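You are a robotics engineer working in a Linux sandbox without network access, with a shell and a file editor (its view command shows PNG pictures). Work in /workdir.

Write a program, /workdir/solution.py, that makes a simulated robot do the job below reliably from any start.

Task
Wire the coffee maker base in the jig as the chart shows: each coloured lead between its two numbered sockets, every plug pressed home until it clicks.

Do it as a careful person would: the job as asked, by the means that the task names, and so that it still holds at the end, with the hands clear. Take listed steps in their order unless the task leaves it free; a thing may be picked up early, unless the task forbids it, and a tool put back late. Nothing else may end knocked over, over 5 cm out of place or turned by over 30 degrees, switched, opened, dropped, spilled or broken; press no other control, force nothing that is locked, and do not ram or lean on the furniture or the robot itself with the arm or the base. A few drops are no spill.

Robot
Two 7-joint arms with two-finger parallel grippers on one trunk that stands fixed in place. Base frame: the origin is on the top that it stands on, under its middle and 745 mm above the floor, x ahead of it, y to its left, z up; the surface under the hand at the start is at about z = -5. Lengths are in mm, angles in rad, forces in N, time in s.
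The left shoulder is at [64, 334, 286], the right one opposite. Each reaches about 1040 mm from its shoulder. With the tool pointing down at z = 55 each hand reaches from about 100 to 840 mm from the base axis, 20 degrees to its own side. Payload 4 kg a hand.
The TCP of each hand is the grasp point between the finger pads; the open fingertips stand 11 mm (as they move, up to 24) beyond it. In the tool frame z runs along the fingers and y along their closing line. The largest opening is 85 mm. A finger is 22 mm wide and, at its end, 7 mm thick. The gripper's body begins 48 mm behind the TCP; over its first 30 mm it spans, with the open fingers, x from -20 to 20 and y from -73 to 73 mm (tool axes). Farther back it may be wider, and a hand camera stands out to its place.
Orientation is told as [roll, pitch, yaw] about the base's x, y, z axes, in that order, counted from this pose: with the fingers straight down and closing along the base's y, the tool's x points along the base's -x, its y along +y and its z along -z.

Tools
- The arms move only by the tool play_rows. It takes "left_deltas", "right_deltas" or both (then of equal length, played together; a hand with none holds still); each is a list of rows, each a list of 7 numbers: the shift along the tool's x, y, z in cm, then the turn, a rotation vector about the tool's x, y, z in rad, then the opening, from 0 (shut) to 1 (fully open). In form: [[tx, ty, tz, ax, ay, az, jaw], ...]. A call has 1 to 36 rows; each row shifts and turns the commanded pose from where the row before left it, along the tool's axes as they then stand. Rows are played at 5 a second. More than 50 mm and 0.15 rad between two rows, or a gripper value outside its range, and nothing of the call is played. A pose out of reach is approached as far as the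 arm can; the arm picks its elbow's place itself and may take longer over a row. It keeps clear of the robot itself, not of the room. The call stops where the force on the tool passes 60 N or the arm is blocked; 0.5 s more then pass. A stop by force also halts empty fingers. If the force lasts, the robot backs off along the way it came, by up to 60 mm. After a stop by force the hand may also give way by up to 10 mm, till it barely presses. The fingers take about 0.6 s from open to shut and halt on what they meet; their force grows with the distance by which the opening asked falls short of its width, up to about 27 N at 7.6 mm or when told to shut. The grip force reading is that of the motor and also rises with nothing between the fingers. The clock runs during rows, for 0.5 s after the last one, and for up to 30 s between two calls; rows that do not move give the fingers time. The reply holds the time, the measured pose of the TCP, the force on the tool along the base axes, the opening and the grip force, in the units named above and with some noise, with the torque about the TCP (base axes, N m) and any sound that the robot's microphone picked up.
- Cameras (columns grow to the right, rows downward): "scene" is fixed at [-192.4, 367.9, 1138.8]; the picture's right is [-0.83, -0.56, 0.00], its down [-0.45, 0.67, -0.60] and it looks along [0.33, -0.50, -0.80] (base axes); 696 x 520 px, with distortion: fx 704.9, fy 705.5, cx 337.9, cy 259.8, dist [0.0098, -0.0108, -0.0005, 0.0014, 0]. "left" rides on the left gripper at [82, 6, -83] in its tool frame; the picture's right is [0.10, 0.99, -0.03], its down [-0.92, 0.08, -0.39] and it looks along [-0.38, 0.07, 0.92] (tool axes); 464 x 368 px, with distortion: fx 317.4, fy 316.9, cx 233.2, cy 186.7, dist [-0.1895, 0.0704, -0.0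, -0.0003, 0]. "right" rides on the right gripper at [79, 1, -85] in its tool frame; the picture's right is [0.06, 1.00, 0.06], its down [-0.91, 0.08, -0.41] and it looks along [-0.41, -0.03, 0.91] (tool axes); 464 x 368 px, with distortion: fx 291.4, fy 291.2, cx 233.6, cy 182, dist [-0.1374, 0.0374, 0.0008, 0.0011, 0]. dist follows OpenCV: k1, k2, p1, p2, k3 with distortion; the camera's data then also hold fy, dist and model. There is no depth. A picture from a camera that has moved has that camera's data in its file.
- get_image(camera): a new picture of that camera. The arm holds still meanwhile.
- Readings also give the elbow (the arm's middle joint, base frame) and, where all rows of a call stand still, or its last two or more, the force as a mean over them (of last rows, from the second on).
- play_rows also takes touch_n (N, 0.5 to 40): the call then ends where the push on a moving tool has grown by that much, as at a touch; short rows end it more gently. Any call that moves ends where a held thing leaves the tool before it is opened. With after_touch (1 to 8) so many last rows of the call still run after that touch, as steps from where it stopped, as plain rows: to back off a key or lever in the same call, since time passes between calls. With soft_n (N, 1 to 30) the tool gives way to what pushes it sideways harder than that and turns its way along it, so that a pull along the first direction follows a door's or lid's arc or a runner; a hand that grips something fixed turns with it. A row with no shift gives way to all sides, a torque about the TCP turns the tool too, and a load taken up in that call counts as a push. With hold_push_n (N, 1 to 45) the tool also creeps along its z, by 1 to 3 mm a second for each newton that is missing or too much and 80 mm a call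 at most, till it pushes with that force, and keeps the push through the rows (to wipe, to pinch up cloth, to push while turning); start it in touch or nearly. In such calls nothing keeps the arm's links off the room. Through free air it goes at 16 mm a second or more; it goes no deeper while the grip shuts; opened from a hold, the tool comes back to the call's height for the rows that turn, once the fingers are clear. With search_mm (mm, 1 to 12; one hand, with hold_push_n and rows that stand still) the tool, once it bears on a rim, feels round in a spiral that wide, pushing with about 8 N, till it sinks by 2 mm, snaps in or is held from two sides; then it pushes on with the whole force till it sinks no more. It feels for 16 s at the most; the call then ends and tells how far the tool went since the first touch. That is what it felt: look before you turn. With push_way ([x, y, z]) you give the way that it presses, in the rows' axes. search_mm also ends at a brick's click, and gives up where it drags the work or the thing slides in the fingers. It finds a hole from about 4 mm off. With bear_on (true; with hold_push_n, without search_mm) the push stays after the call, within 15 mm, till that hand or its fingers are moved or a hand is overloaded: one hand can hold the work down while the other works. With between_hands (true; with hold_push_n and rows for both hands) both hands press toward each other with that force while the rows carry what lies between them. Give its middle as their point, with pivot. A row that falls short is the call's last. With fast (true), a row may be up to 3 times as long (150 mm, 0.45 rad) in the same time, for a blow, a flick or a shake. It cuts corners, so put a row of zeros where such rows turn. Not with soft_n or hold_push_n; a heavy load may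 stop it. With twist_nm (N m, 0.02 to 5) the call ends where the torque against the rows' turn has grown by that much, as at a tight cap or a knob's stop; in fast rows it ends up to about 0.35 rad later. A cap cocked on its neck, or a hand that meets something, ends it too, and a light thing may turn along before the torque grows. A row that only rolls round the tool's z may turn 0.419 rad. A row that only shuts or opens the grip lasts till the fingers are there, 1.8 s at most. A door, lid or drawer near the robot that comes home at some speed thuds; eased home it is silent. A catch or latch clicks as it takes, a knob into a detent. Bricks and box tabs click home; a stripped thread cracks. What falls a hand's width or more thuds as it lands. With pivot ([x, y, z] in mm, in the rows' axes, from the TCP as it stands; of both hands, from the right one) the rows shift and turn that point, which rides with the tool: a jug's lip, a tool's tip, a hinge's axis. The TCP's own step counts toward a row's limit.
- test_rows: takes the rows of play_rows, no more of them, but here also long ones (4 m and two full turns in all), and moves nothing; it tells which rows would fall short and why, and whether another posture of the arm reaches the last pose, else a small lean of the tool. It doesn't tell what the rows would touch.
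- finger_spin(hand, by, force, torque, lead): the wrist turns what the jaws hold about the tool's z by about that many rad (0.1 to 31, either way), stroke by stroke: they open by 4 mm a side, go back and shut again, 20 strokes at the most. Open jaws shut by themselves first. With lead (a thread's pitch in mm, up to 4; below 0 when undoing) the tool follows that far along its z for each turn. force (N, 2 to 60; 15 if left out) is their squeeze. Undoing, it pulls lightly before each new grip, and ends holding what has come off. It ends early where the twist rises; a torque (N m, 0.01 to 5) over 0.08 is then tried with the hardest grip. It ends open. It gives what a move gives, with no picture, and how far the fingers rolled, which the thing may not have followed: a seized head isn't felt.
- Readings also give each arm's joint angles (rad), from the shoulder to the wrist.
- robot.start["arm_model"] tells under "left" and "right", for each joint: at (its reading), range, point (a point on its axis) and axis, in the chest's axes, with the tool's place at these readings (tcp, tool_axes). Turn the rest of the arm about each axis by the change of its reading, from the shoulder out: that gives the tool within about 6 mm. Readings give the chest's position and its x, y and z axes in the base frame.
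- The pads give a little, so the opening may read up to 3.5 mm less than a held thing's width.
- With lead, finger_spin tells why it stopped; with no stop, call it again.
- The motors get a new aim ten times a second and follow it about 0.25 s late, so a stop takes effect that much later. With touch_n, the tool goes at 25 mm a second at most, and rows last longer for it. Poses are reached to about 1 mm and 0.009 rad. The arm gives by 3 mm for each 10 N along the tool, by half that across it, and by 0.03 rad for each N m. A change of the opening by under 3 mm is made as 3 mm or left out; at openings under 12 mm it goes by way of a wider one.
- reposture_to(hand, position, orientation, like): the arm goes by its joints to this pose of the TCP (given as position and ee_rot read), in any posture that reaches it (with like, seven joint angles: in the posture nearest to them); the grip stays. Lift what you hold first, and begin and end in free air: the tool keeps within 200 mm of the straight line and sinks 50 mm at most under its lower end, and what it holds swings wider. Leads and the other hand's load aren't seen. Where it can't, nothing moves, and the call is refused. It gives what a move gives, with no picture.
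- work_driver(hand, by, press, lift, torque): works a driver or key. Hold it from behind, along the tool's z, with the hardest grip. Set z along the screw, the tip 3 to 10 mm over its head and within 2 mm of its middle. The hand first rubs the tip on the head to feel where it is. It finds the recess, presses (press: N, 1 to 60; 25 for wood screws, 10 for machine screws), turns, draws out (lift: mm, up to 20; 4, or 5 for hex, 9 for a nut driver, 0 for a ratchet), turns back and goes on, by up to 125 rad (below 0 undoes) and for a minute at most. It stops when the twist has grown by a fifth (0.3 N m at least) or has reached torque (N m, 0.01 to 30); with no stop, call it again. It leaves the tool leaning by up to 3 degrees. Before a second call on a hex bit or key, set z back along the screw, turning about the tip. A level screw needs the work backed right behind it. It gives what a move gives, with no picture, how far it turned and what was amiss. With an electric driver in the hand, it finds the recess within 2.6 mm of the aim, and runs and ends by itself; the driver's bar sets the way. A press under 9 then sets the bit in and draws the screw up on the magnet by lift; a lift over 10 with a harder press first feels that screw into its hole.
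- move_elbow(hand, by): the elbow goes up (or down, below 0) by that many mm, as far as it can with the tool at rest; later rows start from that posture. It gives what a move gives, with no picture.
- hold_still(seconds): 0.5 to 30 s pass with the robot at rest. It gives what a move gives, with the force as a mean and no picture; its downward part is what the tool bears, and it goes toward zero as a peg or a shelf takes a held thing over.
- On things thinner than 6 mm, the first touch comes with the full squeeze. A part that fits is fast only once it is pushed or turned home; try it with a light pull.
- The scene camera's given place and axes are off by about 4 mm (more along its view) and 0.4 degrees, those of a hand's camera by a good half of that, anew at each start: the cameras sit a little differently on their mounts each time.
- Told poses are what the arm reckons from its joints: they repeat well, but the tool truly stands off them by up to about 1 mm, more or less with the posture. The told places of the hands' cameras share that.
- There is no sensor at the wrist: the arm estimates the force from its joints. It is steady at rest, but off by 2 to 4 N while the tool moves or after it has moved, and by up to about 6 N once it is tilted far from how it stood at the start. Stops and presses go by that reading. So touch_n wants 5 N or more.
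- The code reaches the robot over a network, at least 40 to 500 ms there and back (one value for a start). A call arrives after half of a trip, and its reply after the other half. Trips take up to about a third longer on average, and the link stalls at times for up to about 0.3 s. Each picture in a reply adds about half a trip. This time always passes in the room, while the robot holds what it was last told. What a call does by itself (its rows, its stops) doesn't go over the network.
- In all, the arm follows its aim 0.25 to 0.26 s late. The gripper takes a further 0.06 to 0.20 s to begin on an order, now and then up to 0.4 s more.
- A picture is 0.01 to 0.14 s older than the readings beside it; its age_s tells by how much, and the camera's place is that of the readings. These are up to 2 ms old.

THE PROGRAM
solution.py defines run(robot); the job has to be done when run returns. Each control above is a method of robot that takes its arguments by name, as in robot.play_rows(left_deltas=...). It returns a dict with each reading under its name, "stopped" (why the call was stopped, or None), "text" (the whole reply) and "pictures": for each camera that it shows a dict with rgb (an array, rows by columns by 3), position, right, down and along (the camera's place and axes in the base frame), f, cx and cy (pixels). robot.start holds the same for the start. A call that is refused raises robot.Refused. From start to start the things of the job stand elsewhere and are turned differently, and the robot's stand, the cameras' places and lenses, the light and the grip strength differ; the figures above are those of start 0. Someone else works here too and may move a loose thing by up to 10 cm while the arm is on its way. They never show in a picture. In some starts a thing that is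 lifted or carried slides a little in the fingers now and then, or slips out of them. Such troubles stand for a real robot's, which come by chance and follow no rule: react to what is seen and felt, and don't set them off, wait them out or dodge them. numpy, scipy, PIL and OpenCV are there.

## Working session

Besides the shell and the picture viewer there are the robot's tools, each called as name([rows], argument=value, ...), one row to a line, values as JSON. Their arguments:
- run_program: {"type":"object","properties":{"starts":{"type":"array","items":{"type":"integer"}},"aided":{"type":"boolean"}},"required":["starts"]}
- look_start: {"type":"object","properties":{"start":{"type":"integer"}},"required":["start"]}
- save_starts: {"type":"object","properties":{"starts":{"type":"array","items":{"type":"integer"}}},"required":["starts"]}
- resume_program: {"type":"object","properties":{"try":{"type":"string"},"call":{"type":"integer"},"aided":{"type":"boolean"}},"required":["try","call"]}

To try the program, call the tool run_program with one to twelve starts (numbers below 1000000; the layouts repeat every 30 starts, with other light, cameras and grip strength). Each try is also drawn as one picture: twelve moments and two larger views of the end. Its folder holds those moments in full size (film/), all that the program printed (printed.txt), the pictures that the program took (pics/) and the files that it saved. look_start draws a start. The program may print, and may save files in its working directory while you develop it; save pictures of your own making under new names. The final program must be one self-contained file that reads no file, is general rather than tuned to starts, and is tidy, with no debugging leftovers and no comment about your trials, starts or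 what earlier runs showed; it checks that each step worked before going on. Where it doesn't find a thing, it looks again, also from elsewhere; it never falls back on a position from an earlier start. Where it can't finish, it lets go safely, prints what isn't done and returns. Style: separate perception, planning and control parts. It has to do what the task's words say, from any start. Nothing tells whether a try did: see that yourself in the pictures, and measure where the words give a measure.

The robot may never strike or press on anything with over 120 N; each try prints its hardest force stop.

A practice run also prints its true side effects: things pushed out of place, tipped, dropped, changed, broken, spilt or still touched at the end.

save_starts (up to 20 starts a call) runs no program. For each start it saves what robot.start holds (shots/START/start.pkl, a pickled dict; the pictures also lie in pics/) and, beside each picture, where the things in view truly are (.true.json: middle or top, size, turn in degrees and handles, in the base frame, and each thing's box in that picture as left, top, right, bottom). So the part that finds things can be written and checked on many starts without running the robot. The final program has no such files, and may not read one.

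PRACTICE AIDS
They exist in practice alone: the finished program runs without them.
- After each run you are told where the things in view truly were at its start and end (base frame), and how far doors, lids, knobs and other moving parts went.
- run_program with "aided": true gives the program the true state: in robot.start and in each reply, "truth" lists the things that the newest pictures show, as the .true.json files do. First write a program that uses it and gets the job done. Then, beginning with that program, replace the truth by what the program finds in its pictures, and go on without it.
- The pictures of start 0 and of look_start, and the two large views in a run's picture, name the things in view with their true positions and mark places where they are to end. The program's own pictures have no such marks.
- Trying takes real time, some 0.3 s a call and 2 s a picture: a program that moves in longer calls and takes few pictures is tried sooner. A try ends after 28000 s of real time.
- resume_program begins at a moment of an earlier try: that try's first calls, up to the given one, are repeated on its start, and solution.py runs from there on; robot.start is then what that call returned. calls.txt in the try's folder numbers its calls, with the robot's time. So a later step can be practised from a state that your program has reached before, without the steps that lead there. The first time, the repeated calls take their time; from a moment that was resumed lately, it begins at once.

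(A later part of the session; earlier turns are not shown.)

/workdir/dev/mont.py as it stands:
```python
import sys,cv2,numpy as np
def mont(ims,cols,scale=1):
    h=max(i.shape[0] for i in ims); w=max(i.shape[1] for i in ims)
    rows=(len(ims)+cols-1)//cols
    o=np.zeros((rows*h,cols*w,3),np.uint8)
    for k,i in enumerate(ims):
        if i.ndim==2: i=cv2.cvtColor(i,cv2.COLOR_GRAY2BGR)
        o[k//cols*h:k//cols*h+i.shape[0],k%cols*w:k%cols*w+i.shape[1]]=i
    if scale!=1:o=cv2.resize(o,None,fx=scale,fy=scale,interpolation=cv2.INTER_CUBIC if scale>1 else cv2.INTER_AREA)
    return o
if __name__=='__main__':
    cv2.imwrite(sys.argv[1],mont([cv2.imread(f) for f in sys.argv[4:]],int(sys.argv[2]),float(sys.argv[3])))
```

View /workdir/dev/m1.png

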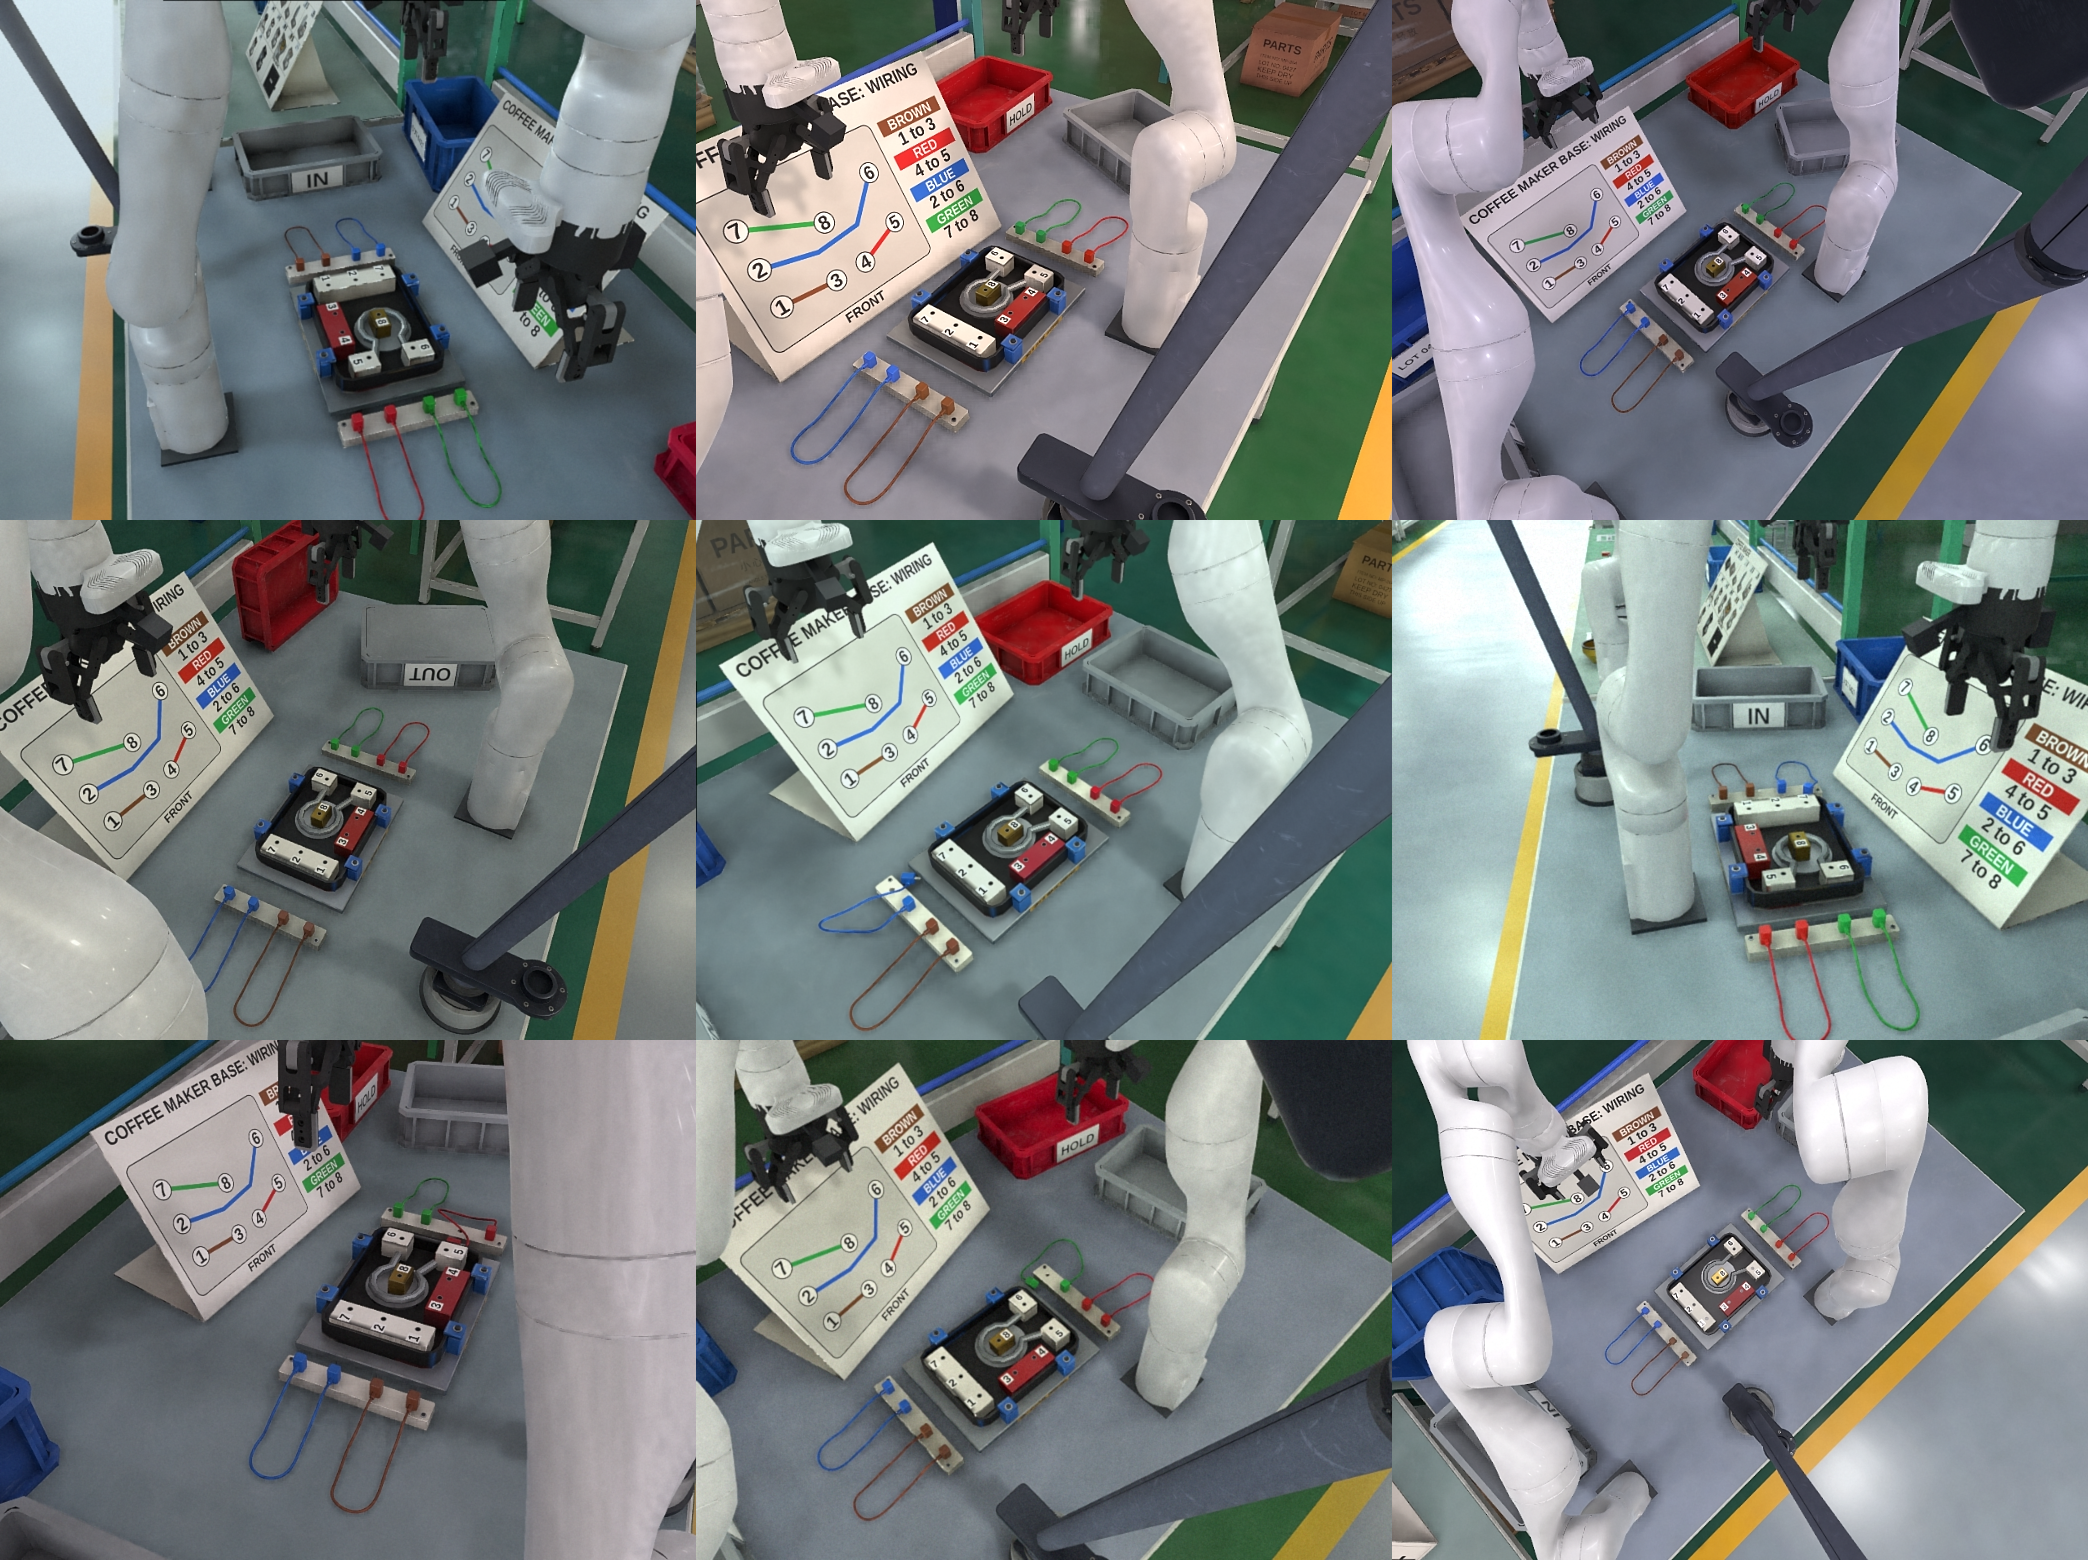

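View /workdir/dev/m2.png

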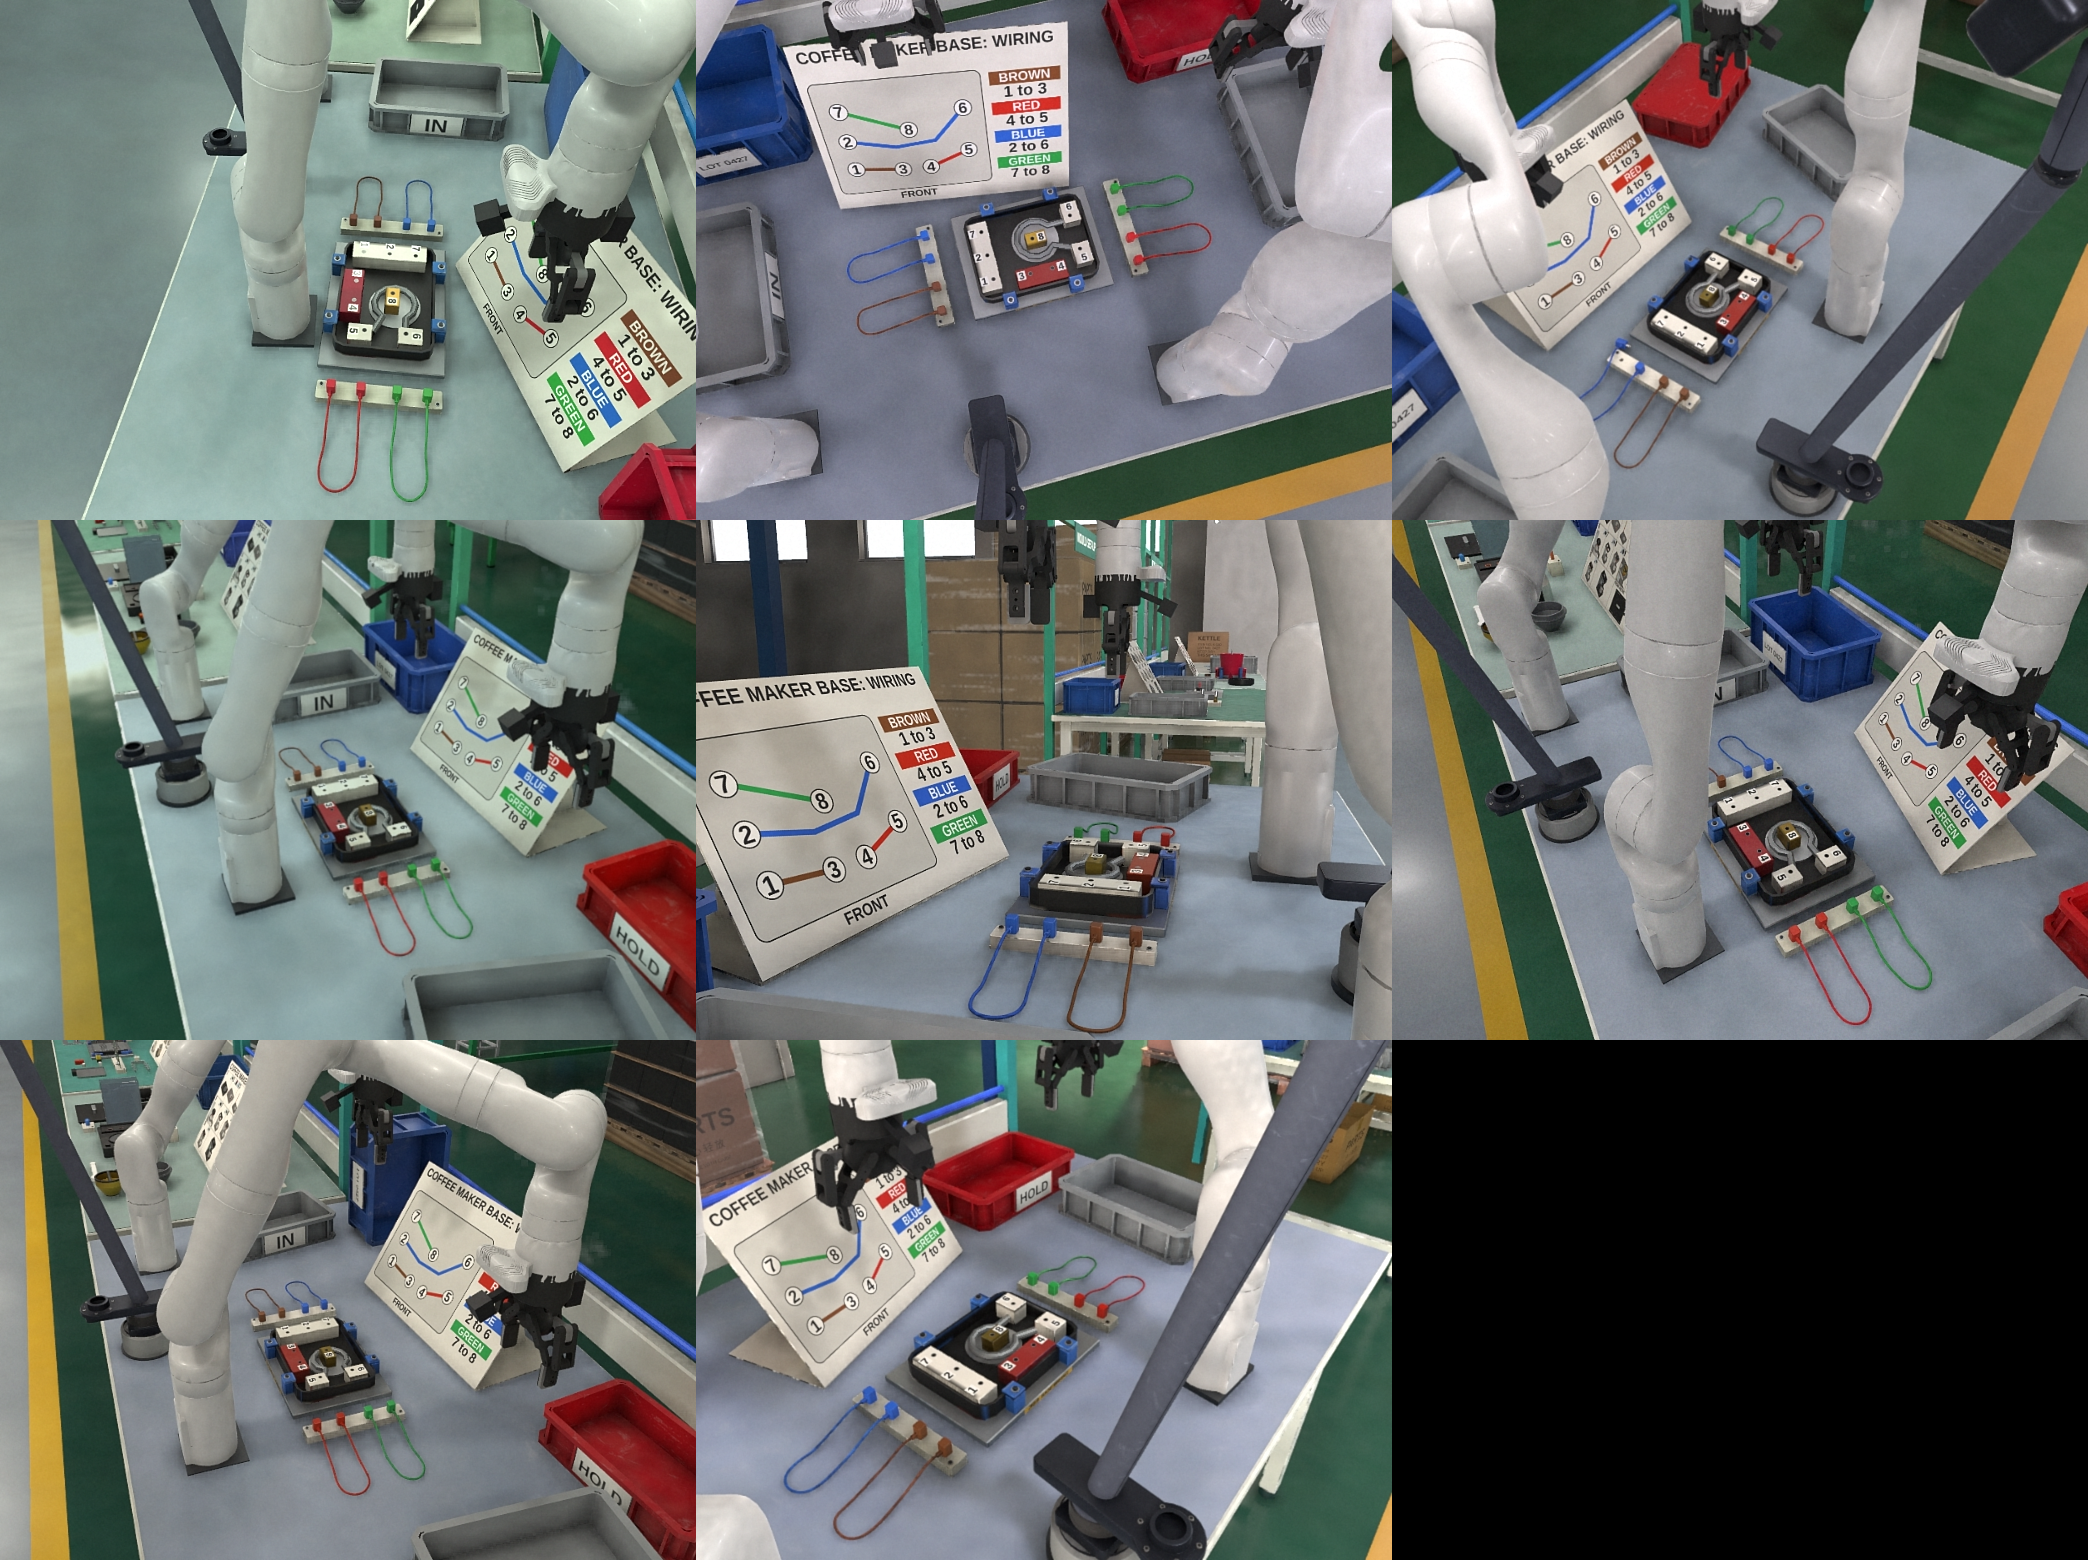

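save_starts(starts=[30,32,35,36,37,38,60,61])

```text
shots/30: start.pkl, pics/000_scene.true.json, pics/000_right.true.json, pics/000_left.true.json
shots/32: start.pkl, pics/000_scene.true.json, pics/000_right.true.json, pics/000_left.true.json
shots/35: start.pkl, pics/000_scene.true.json, pics/000_right.true.json, pics/000_left.true.json
shots/36: start.pkl, pics/000_scene.true.json, pics/000_right.true.json, pics/000_left.true.json
shots/37: start.pkl, pics/000_scene.true.json, pics/000_right.true.json, pics/000_left.true.json
shots/38: start.pkl, 
shots/60: start.pkl, pics/000_scene.true.json, pics/000_right.true.json, pics/000_left.true.json
shots/61: start.pkl, pics/000_scene.true.json, pics/000_right.true.json, pics/000_left.true.json
```

```bash
cd /workdir; cat > dev/st.py <<'E'
import json,pickle,os,sys
for s in map(int,sys.argv[1:]):
    f=f'shots/{s}/pics/000_scene.true.json'
    if not os.path.exists(f): continue
    print(s,end=' ')
    for t in json.load(open(f))['things']:
        if 'plug' in t['name'] : print(t['name'][:2],*[int(x) for x in t['centre']],f"y{t['yaw']:.0f}",f"t{t['tilt']}" if t['tilt'] else '',end='| '); sz=t['size']
    print(sz)
E
python3 dev/st.py 0 30 60 1 61 2 32 5 35 6 36 7 37 38; python3 dev/st.py 3 4 13 14 15 16 21 22 23 25 26 27 28 29
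```

```text
0 br 183 -43 17 y-149 t2| br 252 -59 10 y-57 t89| bl 302 -28 17 y178 | bl 348 -29 17 y178 | re 186 -382 17 y-2 | re 233 -384 17 y-2 | gr 289 -386 17 y-2 | gr 335 -387 17 y-2 | [14.0, 23.0, 31.0]
30 br 183 -43 17 y-149 t2| br 252 -59 11 y-57 t89| bl 302 -28 17 y178 | bl 348 -30 17 y178 | re 186 -382 17 y-2 | re 233 -384 17 y-2 | gr 288 -386 17 y-2 | gr 335 -388 17 y-2 | [14.0, 23.0, 31.0]
60 br 183 -43 17 y-149 t2| br 252 -59 10 y-56 t89| bl 302 -28 17 y178 | bl 348 -29 17 y178 | re 186 -382 17 y-2 | re 233 -384 17 y-2 | gr 289 -386 17 y-2 | gr 335 -387 17 y-2 | [14.0, 23.0, 31.0]
1 br 234 -9 21 y178 | br 280 -10 21 y178 | bl 334 -12 21 y178 | bl 380 -14 21 y178 | re 220 -366 21 y-2 | re 266 -368 21 y-2 | gr 320 -370 21 y-2 | gr 366 -372 21 y-2 | [14.0, 22.0, 30.0]
61 br 234 -9 21 y178 | br 280 -10 21 y178 | bl 334 -12 21 y178 | bl 380 -14 21 y178 | re 220 -366 21 y-2 | re 266 -368 21 y-2 | gr 320 -370 21 y-2 | gr 366 -372 21 y-2 | [14.0, 22.0, 30.0]
2 br 231 -22 18 y-176 | br 278 -19 18 y-176 | bl 334 -14 18 y-176 | bl 380 -11 18 y-176 | re 258 -379 18 y4 | re 308 -340 9 y99 t33| gr 361 -372 18 y4 | gr 407 -368 18 y4 | [15.0, 23.0, 31.0]
32 br 231 -22 18 y-176 | br 278 -19 18 y-176 | bl 334 -14 18 y-176 | bl 380 -11 18 y-176 | re 258 -379 18 y4 | re 308 -341 9 y102 t35| gr 361 -372 18 y4 | gr 407 -368 18 y4 | [15.0, 23.0, 31.0]
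5 br 197 11 18 y-179 | br 240 12 18 y-179 | bl 293 12 18 y-179 | bl 336 13 18 y-179 | re 200 -346 18 y1 | re 244 -346 18 y1 | gr 296 -346 18 y1 | gr 349 -306 7 y115 t90| [14.0, 21.0, 29.0]
35 br 197 11 18 y-179 | br 240 12 18 y-179 | bl 293 12 18 y-179 | bl 336 13 18 y-179 | re 200 -347 18 y0 | re 244 -346 18 y1 | gr 296 -346 18 y0 | gr 349 -307 7 y116 t90| [14.0, 21.0, 29.0]
6 br 178 -38 16 y-175 | br 223 -34 16 y-175 | bl 278 -29 16 y-175 | bl 324 -25 16 y-175 | re 208 -395 16 y5 | re 273 -360 6 y32 t81| gr 309 -386 16 y5 | gr 354 -382 16 y5 | [14.0, 22.0, 30.0]
36 br 178 -38 16 y-175 | br 223 -34 16 y-175 | bl 278 -29 16 y-175 | bl 324 -25 16 y-175 | re 208 -394 16 y5 | re 272 -360 6 y34 t81| gr 309 -386 16 y5 | gr 354 -382 16 y5 | [14.0, 22.0, 30.0]
7 br 228 -9 12 y-173 | br 271 -4 12 y-173 | bl 322 1 12 y-173 | bl 365 6 12 y-173 | re 269 -365 12 y7 | re 312 -360 12 y7 | gr 363 -354 12 y7 | gr 395 -313 0 y147 t85| [13.0, 21.0, 28.0]
37 br 228 -9 12 y-173 | br 271 -4 12 y-173 | bl 322 1 12 y-173 | bl 365 6 12 y-173 | re 269 -365 12 y7 | re 312 -360 12 y7 | gr 363 -354 12 y7 | gr 395 -313 0 y145 t84| [13.0, 21.0, 28.0]
3 br 256 4 16 y174 | br 304 -1 16 y174 | bl 363 -6 16 y174 | bl 411 -11 16 y174 | re 220 -353 16 y-6 | re 269 -358 16 y-6 | gr 327 -363 16 y-6 | gr 375 -368 16 y-6 | [15.0, 24.0, 32.0]
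4 br 257 -28 18 y-175 | br 304 -24 18 y-175 | bl 359 -19 18 y-175 | bl 406 -15 18 y-175 | re 288 -385 18 y5 | re 334 -381 18 y5 | gr 390 -376 18 y5 | gr 436 -372 18 y5 | [15.0, 23.0, 31.0]
13 br 256 -37 17 y-176 | br 303 -34 17 y-176 | bl 360 -30 17 y-176 | bl 408 -27 17 y-176 | re 279 -395 17 y4 | re 326 -392 17 y4 | gr 383 -388 17 y4 | gr 430 -385 17 y4 | [15.0, 23.0, 31.0]
14 br 224 -50 12 y176 | br 266 -53 12 y176 | bl 316 -56 12 y176 | bl 358 -59 12 y176 | re 202 -407 12 y-4 | re 244 -410 12 y-4 | gr 294 -413 12 y-4 | gr 336 -415 12 y-4 | [13.0, 21.0, 28.0]
15 br 168 38 14 y-180 | br 214 38 14 y-180 | bl 269 39 14 y-180 | bl 315 39 14 y-180 | re 170 -320 14 y0 | re 216 -320 14 y1 | gr 272 -319 14 y0 | gr 317 -319 14 y1 | [14.0, 22.0, 30.0]
16 br 222 26 16 y-179 | br 264 28 16 y-178 | bl 315 29 16 y-179 | bl 357 30 16 y-178 | re 231 -331 16 y1 | re 274 -330 16 y2 | gr 324 -329 16 y1 | gr 366 -327 16 y2 | [13.0, 21.0, 28.0]
21 br 202 31 19 y-180 | br 248 31 19 y-180 | bl 302 31 19 y-180 | bl 347 31 19 y-180 | re 203 -327 19 y0 | re 249 -327 19 y0 | gr 303 -327 19 y0 | gr 348 -327 19 y0 | [14.0, 22.0, 30.0]
22 br 175 -114 13 y175 | br 220 -118 13 y175 | bl 274 -122 13 y175 | bl 319 -125 13 y176 | re 146 -471 13 y-5 | re 192 -475 13 y-4 | gr 246 -479 13 y-5 | gr 291 -483 13 y-4 | [14.0, 22.0, 30.0]
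23 br 235 57 17 y-176 | br 279 60 17 y-176 | bl 331 64 17 y-176 | bl 374 67 17 y-176 | re 262 -300 17 y4 | re 305 -297 17 y4 | gr 357 -293 17 y4 | gr 401 -290 17 y4 | [14.0, 21.0, 29.0]
25 br 219 -61 13 y179 | br 263 -61 13 y179 | bl 315 -62 13 y179 | bl 359 -63 13 y179 | re 215 -419 13 y-1 | re 259 -419 13 y-1 | gr 311 -420 13 y-1 | gr 355 -420 13 y-1 | [14.0, 21.0, 29.0]
26 br 245 -16 11 y179 | br 287 -17 11 y179 | bl 336 -18 11 y179 | bl 378 -19 11 y179 | re 238 -374 11 y-1 | re 279 -375 11 y-1 | gr 329 -376 11 y-1 | gr 371 -377 11 y-1 | [13.0, 20.0, 27.0]
27 br 280 -76 20 y177 | bl 337 -80 20 y177 | bl 385 -83 20 y177 | re 211 -431 20 y-3 | re 258 -434 20 y-3 | gr 316 -438 20 y-3 | gr 363 -440 20 y-3 | [15.0, 23.0, 31.0]
28 br 232 -9 19 y-179 | br 275 -9 19 y-179 | bl 326 -8 19 y-179 | bl 369 -7 19 y-179 | re 238 -367 19 y1 | re 281 -366 19 y1 | gr 332 -365 19 y1 | gr 375 -365 19 y1 | [13.0, 21.0, 28.0]
29 br 212 40 12 y-175 | br 257 44 12 y-175 | bl 310 49 12 y-175 | bl 355 53 12 y-175 | re 245 -317 12 y5 | re 290 -312 12 y5 | gr 343 -307 12 y5 | gr 388 -303 12 y5 | [14.0, 22.0, 29.0]
```

```bash
cd /workdir; cat > dev/lib0.py <<'E'
import numpy as np, pickle, time, os
from scipy.spatial.transform import Rotation as Rot
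DOWN=np.diag([-1.,1,-1])
def ori(yaw=0,pitch=0,roll=0): return Rot.from_euler('xyz',[roll,pitch,yaw]).as_matrix()@DOWN
class Bot:
    def __init__(s,robot): s.r=robot; s.last=robot.start; s.jaw={'left':s.last['left_width']/85.1,'right':s.last['right_width']/85.1}; s.log=[]
    def pose(s,h): return np.array(s.last[h+'_position']),Rot.from_euler('xyz',s.last[h+'_ee_rot']).as_matrix()@DOWN
    def rows(s,h,p,R,step=40,turn=.12,jaw=None):
        p0,R0=s.pose(h); R=R0 if R is None else R
        rv=Rot.from_matrix(R0.T@R).as_rotvec(); d=np.array(p)-p0
        n=int(max(1,np.ceil(np.linalg.norm(d)/step),np.ceil(np.linalg.norm(rv)/turn)))
        j=min(1,s.jaw[h] if jaw is None else jaw)
        return [[*map(float,(R0@Rot.from_rotvec(rv*i/n).as_matrix()).T@d/n/10),*map(float,rv/n),j] for i in range(n)]
    def play(s,h,rows,**kw):
        for i in range(0,len(rows),36):
            t=time.time(); s.last=s.r.play_rows(**{h+'_deltas':rows[i:i+36]},**kw)
            print('play',h,len(rows),kw,'%.1fs'%(time.time()-t),s.last['clock'],s.last[h+'_position'],s.last[h+'_ee_rot'],'F',s.last[h+'_ft_force'],'w',s.last[h+'_width'],s.last[h+'_grasp_force'],s.last['stopped'],list(s.last.get('pictures',{})))
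            ex=[l for l in s.last['text'].split('\n') if not l.startswith(('left_','right_','clock','chest'))]
            if ex: print('   ',ex)
        return s.last
    def go(s,h,p,R=None,step=40,jaw=None,**kw):
        if jaw is not None: s.jaw[h]=jaw
        return s.play(h,s.rows(h,p,R,step),**kw)
    def grip(s,h,j):
        s.jaw[h]=j; return s.play(h,[[0,0,0,0,0,0,j]]*2)
    def snap(s,c,name):
        r=s.r.get_image(camera=c); pickle.dump(r,open(name+'.pkl','wb')); return r
E
cat dev/lib0.py > solution.py; cat >> solution.py <<'E'
def run(robot):
    print(os.getcwd(), dir(robot))
    b=Bot(robot)
    T=[t for t in robot.start['truth'] if 'plug' in t['name']] if isinstance(robot.start['truth'],list) else None
    print(robot.start['truth'])
    c=np.mean([t['centre'] for t in T],0)
    b.go('right',[400,-600,380],ori())
    p,_=b.pose('left'); b.go('left',[p[0],p[1],360])
    b.go('left',[c[0],c[1],360],ori())
    print(b.last['text'], b.last.keys())
    b.go('left',[c[0]-30,c[1],230],ori()); r=b.snap('left','a0'); print(r['text'],r.keys())
    b.go('left',[c[0],c[1],110],ori()); b.snap('left','a1')
    b.go('left',[c[0],c[1]+60,70],ori()); b.snap('left','a2')
    b.go('left',[c[0],c[1]-60,70],ori()); b.snap('left','a3');b.snap('scene','s3')
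    b.go('left',[c[0]-30,c[1]+160,70],ori()); b.snap('left','a4')
    for p in ([c[0],c[1]-200,20],[150,-470,20],[170,-320,20]):
        r=robot.test_rows(left_deltas=b.rows('left',p,ori(),step=200)); print(p,r)
    for p in ([c[0],c[1]-200,20],[150,-470,20],[170,-320,20],[350,-380,20]):
        r=robot.test_rows(right_deltas=b.rows('right',p,ori(),step=200)); print(p,r)
E
```

```text
(no output)
```

run_program(starts=[0], aided=true)

```text
start 0: the program ran to its end; ended at 16 s after 21 calls; force stops 0; side effects: none; picture: runs/004_start0/film.png
truly, at the start (base frame, mm): brown lead middle [199.0, 24.0, 6.0]; brown plug middle [183.0, -43.0, 17.0], turned -149.0 degrees; brown plug middle [252.0, -59.0, 10.0], turned -57.0 degrees; blue lead middle [328.0, 53.0, 4.0]; blue plug middle [302.0, -28.0, 17.0], turned 178.0 degrees; blue plug middle [348.0, -29.0, 17.0], turned 178.0 degrees; red lead middle [206.0, -464.0, 4.0]; red plug middle [186.0, -382.0, 17.0], turned -2.0 degrees; red plug middle [233.0, -384.0, 17.0], turned -2.0 degrees; green lead middle [309.0, -468.0, 4.0]; green plug middle [289.0, -386.0, 17.0], turned -2.0 degrees; green plug middle [335.0, -387.0, 17.0], turned -2.0 degrees; wiring chart middle [532.0, -148.0, 133.0], turned -93.0 degrees; crate middle [606.0, -712.0, 32.0], turned -91.0 degrees; crate middle [277.0, -756.0, 32.0], turned -17.0 degrees
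truly, at the end (base frame, mm): brown lead middle [199.0, 24.0, 6.0]; brown plug middle [183.0, -43.0, 17.0], turned -149.0 degrees; brown plug middle [252.0, -59.0, 10.0], turned -57.0 degrees; blue lead middle [328.0, 53.0, 4.0]; blue plug middle [302.0, -28.0, 17.0], turned 178.0 degrees; blue plug middle [348.0, -29.0, 17.0], turned 178.0 degrees; red lead middle [206.0, -464.0, 4.0]; red plug middle [186.0, -382.0, 17.0], turned -2.0 degrees; red plug middle [233.0, -384.0, 17.0], turned -2.0 degrees; green lead middle [309.0, -468.0, 4.0]; green plug middle [289.0, -386.0, 17.0], turned -2.0 degrees; green plug middle [335.0, -387.0, 17.0], turned -2.0 degrees; wiring chart middle [532.0, -148.0, 133.0], turned -93.0 degrees; crate middle [362.0, 331.0, 32.0], turned -1.0 degrees; crate middle [277.0, -756.0, 32.0], turned -17.0 degrees; crate middle [606.0, -712.0, 32.0], turned -91.0 degrees
, 'tilt': 0, 'foot_top_z': [-5.0, 69.0]}, {'name': 'crate', 'centre': [606.0, -712.0, 32.0], 'size': [313.0, 188.0, 74.0], 'yaw': -91.0, 'tilt': 0, 'foot_top_z': [-5.0, 69.0]}], 'pictures': {}}
[350, -380, 20] {'stopped': None, 'text': 'every row is in reach', 'every row is in reach': '', 'truth': [{'name': 'brown lead', 'centre': [199.0, 24.0, 6.0], 'corners': [[247.0, -50.0, 12.0], [214.0, 79.0, -3.0], [178.0, 75.0, -3.0], [177.0, -34.0, 20.0]], 'top_z': 21.0}, {'name': 'brown plug', 'centre': [183.0, -43.0, 17.0], 'size': [14.0, 23.0, 31.0], 'yaw': -149.0, 'tilt': 2, 'foot_top_z': [1.0, 32.0]}, {'name': 'brown plug', 'centre': [252.0, -59.0, 10.0], 'size': [14.0, 23.0, 31.0], 'yaw': -57.0, 'tilt': 89, 'foot_top_z': [2.0, 19.0]}, {'name': 'blue lead', 'centre': [328.0, 53.0, 4.0], 'corners': [[349.0, -19.0, 19.0], [345.0, 108.0, -4.0], [310.0, 109.0, -4.0], [302.0, -17.0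, 19.0]], 'top_z': 21.0}, {'name': 'blue plug', 'centre': [302.0, -28.0, 17.0], 'size': [14.0, 23.0, 31.0], 'yaw': 178.0, 'tilt': 0, 'foot_top_z': [1.0, 32.0]}, {'name': 'blue plug', 'centre': [348.0, -29.0, 17.0], 'size': [14.0, 23.0, 31.0], 'yaw': 178.0, 'tilt': 0, 'foot_top_z': [1.0, 32.0]}, {'name': 'red lead', 'centre': [206.0, -464.0, 4.0], 'corners': [[221.0, -517.0, -4.0], [232.0, -394.0, 19.0], [186.0, -392.0, 19.0], [186.0, -518.0, -4.0]], 'top_z': 21.0}, {'name': 'red plug', 'centre': [186.0, -382.0, 17.0], 'size': [14.0, 23.0, 31.0], 'yaw': -2.0, 'tilt': 0, 'foot_top_z': [1.0, 32.0]}, {'name': 'red plug', 'centre': [233.0, -384.0, 17.0], 'size': [14.0, 23.0, 31.0], 'yaw': -2.0, 'tilt': 0, 'foot_top_z': [1.0, 32.0]}, {'name': 'green lead', 'centre': [309.0, -468.0, 4.0], 'corners': [[322.0, -525.0, -4.0], [335.0, -398.0, 19.0], [288.0, -396.0, 19.0], [292.0, -522.0, -4.0]], 'top_z': 21.0}, {'name': 'green plug', 'centre': [335.0, -387.0, 17.0], 'size': [14.0, 23.0, 31.0], 'yaw': -2.0, 'tilt': 0, 'foot_top_z': [1.0, 32.0]}, {'name': 'wiring chart', 'centre': [532.0, -148.0, 133.0], 'size': [439.0, 201.0, 278.0], 'yaw': -93.0, 'tilt': 0, 'foot_top_z': [-5.0, 272.0]}, {'name': 'crate', 'centre': [362.0, 331.0, 32.0], 'size': [313.0, 188.0, 74.0], 'yaw': -1.0, 'tilt': 0, 'foot_top_z': [-5.0, 69.0]}, {'name': 'crate', 'centre': [277.0, -756.0, 32.0], 'size': [313.0, 188.0, 74.0], 'yaw': -17.0, 'tilt': 0, 'foot_top_z': [-5.0, 69.0]}, {'name': 'crate', 'centre': [606.0, -712.0, 32.0], 'size': [313.0, 188.0, 74.0], 'yaw': -91.0, 'tilt': 0, 'foot_top_z': [-5.0, 69.0]}], 'pictures': {}}
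```

```bash
cd /workdir; ls -R runs/004_start0; cut -c1-420 runs/004_start0/printed.txt; cat runs/004_start0/calls.txt | cut -c1-200
```

```text
runs/004_start0:
a0.pkl
a1.pkl
a2.pkl
a3.pkl
a4.pkl
calls.txt
film
film.png
pics
printed.txt
s3.pkl
solution.py

runs/004_start0/film:
00_0s.png
01_0s.png
02_6s.png
03_6s.png
04_6s.png
05_12s.png
06_12s.png
07_12s.png
08_12s.png
09_12s.png
10_16s.png
11_16s.png

runs/004_start0/pics:
000_left.json
000_left.png
000_right.json
000_right.png
000_scene.json
000_scene.png
006_left.json
006_left.png
008_left.json
008_left.png
010_left.json
010_left.png
013_left.json
013_left.png
014_scene.json
014_scene.png
016_left.json
016_left.png
/workdir/runs/004_start0 ['Refused', '__class__', '__copy__', '__deepcopy__', '__delattr__', '__dict__', '__dir__', '__doc__', '__eq__', '__firstlineno__', '__format__', '__ge__', '__getattr__', '__getattribute__', '__getstate__', '__gt__', '__hash__', '__init__', '__init_subclass__', '__le__', '__lt__', '__module__', '__ne__', '__new__', '__reduce__', '__reduce_ex__', '__repr__', '__setattr__', '__sizeof__', '__stat
[{'name': 'brown lead', 'centre': [199.0, 24.0, 6.0], 'corners': [[247.0, -50.0, 12.0], [214.0, 79.0, -3.0], [178.0, 75.0, -3.0], [177.0, -34.0, 20.0]], 'top_z': 21.0}, {'name': 'brown plug', 'centre': [183.0, -43.0, 17.0], 'size': [14.0, 23.0, 31.0], 'yaw': -149.0, 'tilt': 2, 'foot_top_z': [1.0, 32.0]}, {'name': 'brown plug', 'centre': [252.0, -59.0, 10.0], 'size': [14.0, 23.0, 31.0], 'yaw': -57.0, 'tilt': 89, 'foot
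play right 4 {} 1.4s 2.2 [400.3, -599.9, 380.0] [0.0, -0.001, 0.0] F [0.7, -1.0, -0.1] w 85.1 0.2 None []
    ["right joints allow a turn about the tool's z of: [1.396, -5.585]"]
play left 2 {} 0.8s 3.2 [537.4, -78.3, 357.7] [-0.002, -0.002, 0.0] F [-0.2, -0.4, -0.5] w 85.1 0.1 None []
    ["left joints allow a turn about the tool's z of: [0.524, -5.411]"]
play left 8 {} 1.8s 5.7 [265.4, -212.4, 359.2] [0.002, -0.003, 0.0] F [-0.5, -0.4, 1.0] w 85.1 0.0 None []
    ["left joints allow a turn about the tool's z of: [1.222, -5.236]"]
clock: 5.7
left_position: [265.4, -212.4, 359.2]
left_ee_rot: [0.002, -0.003, 0.0]
left_ft_force: [-0.5, -0.4, 1.0]
left_wrist_torque: [0.01, 0.11, 0.03]
left_width: 85.1
left_grasp_force: 0.0
left_joint angles: [1.211, 0.702, 0.005, 0.67, 0.0, 1.768, 1.936]
left_elbow: [161.1, 78.2, 607.1]
right_position: [400.2, -600.0, 380.0]
right_ee_rot: [0.0, 0.0, 0.0]
right_ft_force: [0.7, -0.9, -0.1]
right_wrist_torque: [0.35, 0.03, 0.14]
right_width: 85.1
right_grasp_force: 0.0
right_joint angles: [-0.096, 0.347, 0.873, 1.304, -0.265, 1.606, -2.213]
right_elbow: [207.1, -352.0, 680.0]
left joints allow a turn about the tool's z of: [1.222, -5.236]
chest position: [-0.0, -0.0, 286.0]
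chest axes: [[1.0, 0.0, 0.0], [0.0, 1.0, 0.0], [0.0, 0.0, 1.0]] dict_keys(['stopped', 'text', 'clock', 'left_position', 'left_ee_rot', 'left_ft_force', 'left_wrist_torque', 'left_width', 'left_grasp_force', 'left_joint angles', 'left_elbow', 'right_position', 'right_ee_rot', 'right_ft_force', 'right_wrist_torque', 'right_width', 'right_grasp_force', 'right_joint angles', 'right_elbow', "left joints allow a turn about
play left 4 {} 1.5s 7.1 [235.6, -211.7, 229.9] [0.0, -0.002, -0.001] F [0.2, -0.9, 0.4] w 85.1 0.0 None []
    ["left joints allow a turn about the tool's z of: [1.571, -5.585]"]
taken dict_keys(['stopped', 'text', 'taken', 'truth', 'pictures'])
play left 4 {} 1.0s 8.8 [265.9, -213.4, 109.8] [0.0, 0.0, 0.0] F [-1.2, -0.3, 0.2] w 85.1 0.1 None []
    ["left joints allow a turn about the tool's z of: [1.745, -5.585]"]
play left 2 {} 0.9s 10.1 [265.8, -151.6, 70.0] [-0.005, 0.005, -0.002] F [-0.6, 0.4, -0.4] w 85.1 0.0 None []
    ["left joints allow a turn about the tool's z of: [1.92, -5.76]"]
play left 4 {} 1.0s 11.8 [266.1, -272.3, 69.4] [0.007, 0.0, 0.002] F [-0.7, 2.0, -0.5] w 85.1 0.1 None []
    ["left joints allow a turn about the tool's z of: [1.571, -5.411]"]
play left 6 {} 1.4s 14.1 [236.0, -52.7, 69.8] [-0.007, -0.004, 0.0] F [-0.7, -1.3, 0.0] w 85.1 0.1 None []
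    ["left joints allow a turn about the tool's z of: [2.094, -4.363]"]
[np.float64(266.0), np.float64(-412.25), 20] {'stopped': None, 'text': 'left hand would fall short: row 2 (row 2: joint 4 at its end (1 is at the shoulder); short by 36.0 mm and 0.0 rad; no clear posture reaches the last pose from here; it does with the tool turned by [-0.524, 0.0, 0.0] rad about the base axes)', 'left hand would fall short': 'row 2 (row 2: joint 4 at its end (1 is at the shoulder); short by 36.0 mm 
[150, -470, 20] {'stopped': None, 'text': "left hand would fall short: row 2, 3 (row 2: the arm would meet the robot's body; short by 58.0 mm and 0.0 rad; no clear posture reaches the last pose from here)", 'left hand would fall short': "row 2, 3 (row 2: the arm would meet the robot's body; short by 58.0 mm and 0.0 rad; no clear posture reaches the last pose from here)", 'truth': [{'name': 'brown lead', 'centre': [19
[170, -320, 20] {'stopped': None, 'text': "left hand would fall short: row 2 (row 2: the arm would meet the robot's body; short by 57.0 mm and 0.0 rad; no clear posture reaches the last pose from here; it does with the tool turned by [-0.367, 0.367, 0.0] rad about the base axes)", 'left hand would fall short': "row 2 (row 2: the arm would meet the robot's body; short by 57.0 mm and 0.0 rad; no clear posture reaches t
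[np.float64(266.0), np.float64(-412.25), 20] {'stopped': None, 'text': 'right hand would fall short: row 3 (row 3: joint 4 at its end (1 is at the shoulder); short by 30.0 mm and 0.0 rad; no clear posture reaches the last pose from here; it does with the tool turned by [-0.192, 0.192, 0.0] rad about the base axes)', 'right hand would fall short': 'row 3 (row 3: joint 4 at its end (1 is at the shoulder); short by 30.0
[150, -470, 20] {'stopped': None, 'text': 'right hand would fall short: row 3 (row 3: joint 4, 7 at its end (1 is at the shoulder); short by 78.0 mm and 0.0 rad; no clear posture reaches the last pose from here; it does with the tool turned by [0.192, 0.192, 0.0] rad about the base axes)', 'right hand would fall short': 'row 3 (row 3: joint 4, 7 at its end (1 is at the shoulder); short by 78.0 mm and 0.0 rad; no clea
[170, -320, 20] {'stopped': None, 'text': 'right hand would fall short: row 3 (row 3: joint 4 at its end (1 is at the shoulder); short by 156.0 mm and 0.0 rad; no clear posture reaches the last pose from here; it does with the tool turned by [-0.367, 0.367, 0.0] rad about the base axes)', 'right hand would fall short': 'row 3 (row 3: joint 4 at its end (1 is at the shoulder); short by 156.0 mm and 0.0 rad; no clear p
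[350, -380, 20] {'stopped': None, 'text': 'every row is in reach', 'every row is in reach': '', 'truth': [{'name': 'brown lead', 'centre': [199.0, 24.0, 6.0], 'corners': [[247.0, -50.0, 12.0], [214.0, 79.0, -3.0], [178.0, 75.0, -3.0], [177.0, -34.0, 20.0]], 'top_z': 21.0}, {'name': 'brown plug', 'centre': [183.0, -43.0, 17.0], 'size': [14.0, 23.0, 31.0], 'yaw': -149.0, 'tilt': 2, 'foot_top_z': [1.0, 32.0]}, {'name': 
1 2.2 s play_rows
2 3.2 s play_rows
3 5.7 s play_rows
4 7.1 s play_rows
5 7.3 s get_image
6 8.8 s play_rows
7 9.0 s get_image
8 10.1 s play_rows
9 10.3 s get_image
10 11.8 s play_rows
11 11.9 s get_image
12 12.2 s get_image
13 14.1 s play_rows
14 14.2 s get_image
15 14.5 s test_rows
16 14.6 s test_rows
17 14.8 s test_rows
18 14.9 s test_rows
19 15.1 s test_rows
20 15.3 s test_rows
21 15.4 s test_rows
```

View /workdir/runs/004_start0/film.png

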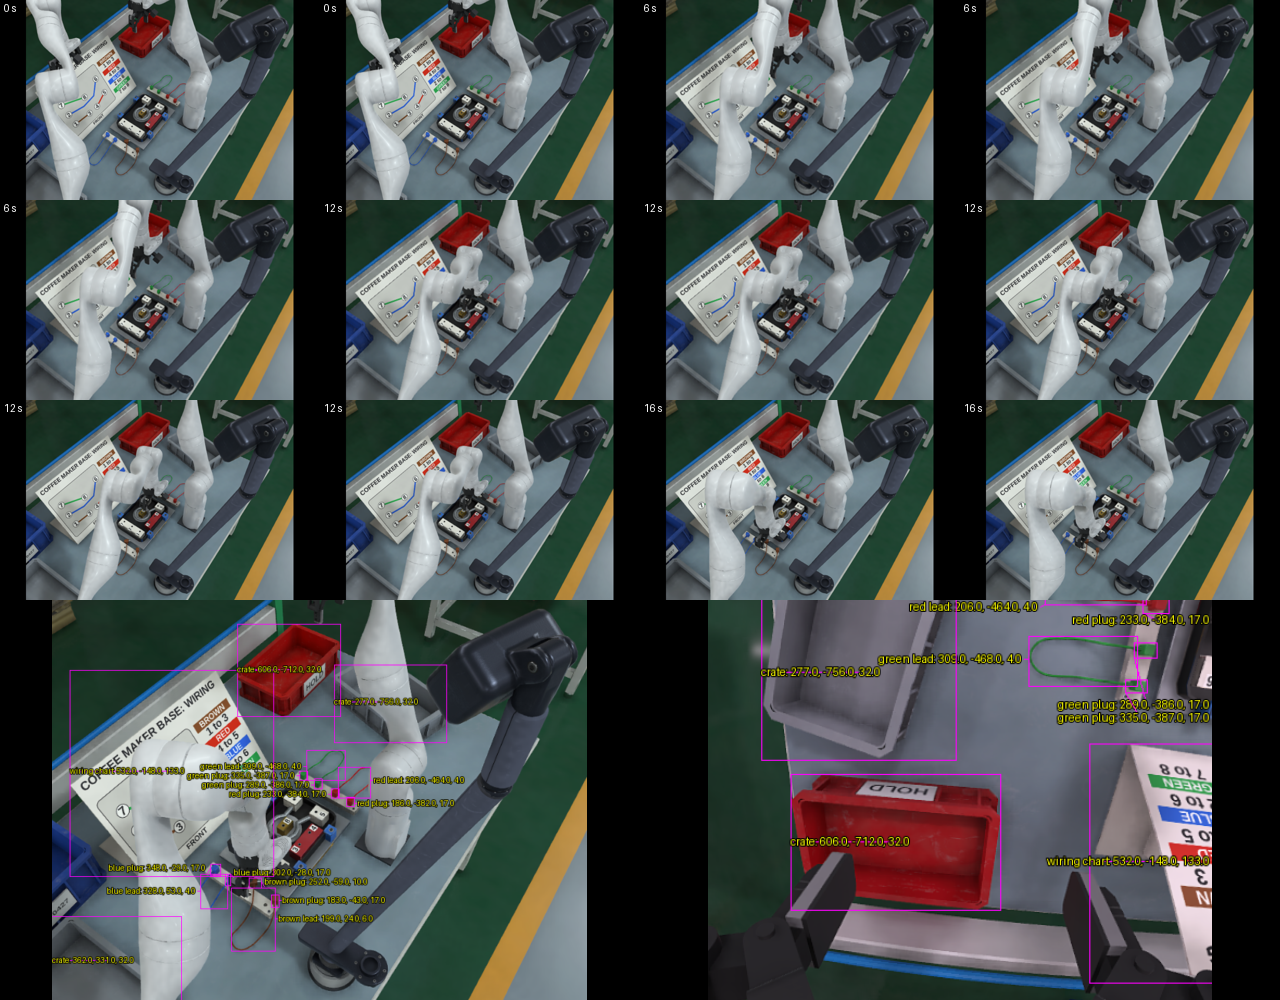

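```bash
cd /workdir; python3 dev/mont.py dev/m1.png 2 2 runs/004_start0/pics/0{06,08,10,13}_left.png;python3 dev/mont.py dev/m2.png 1 3 runs/004_start0/pics/016_left.png
```

```text
(no output)
```

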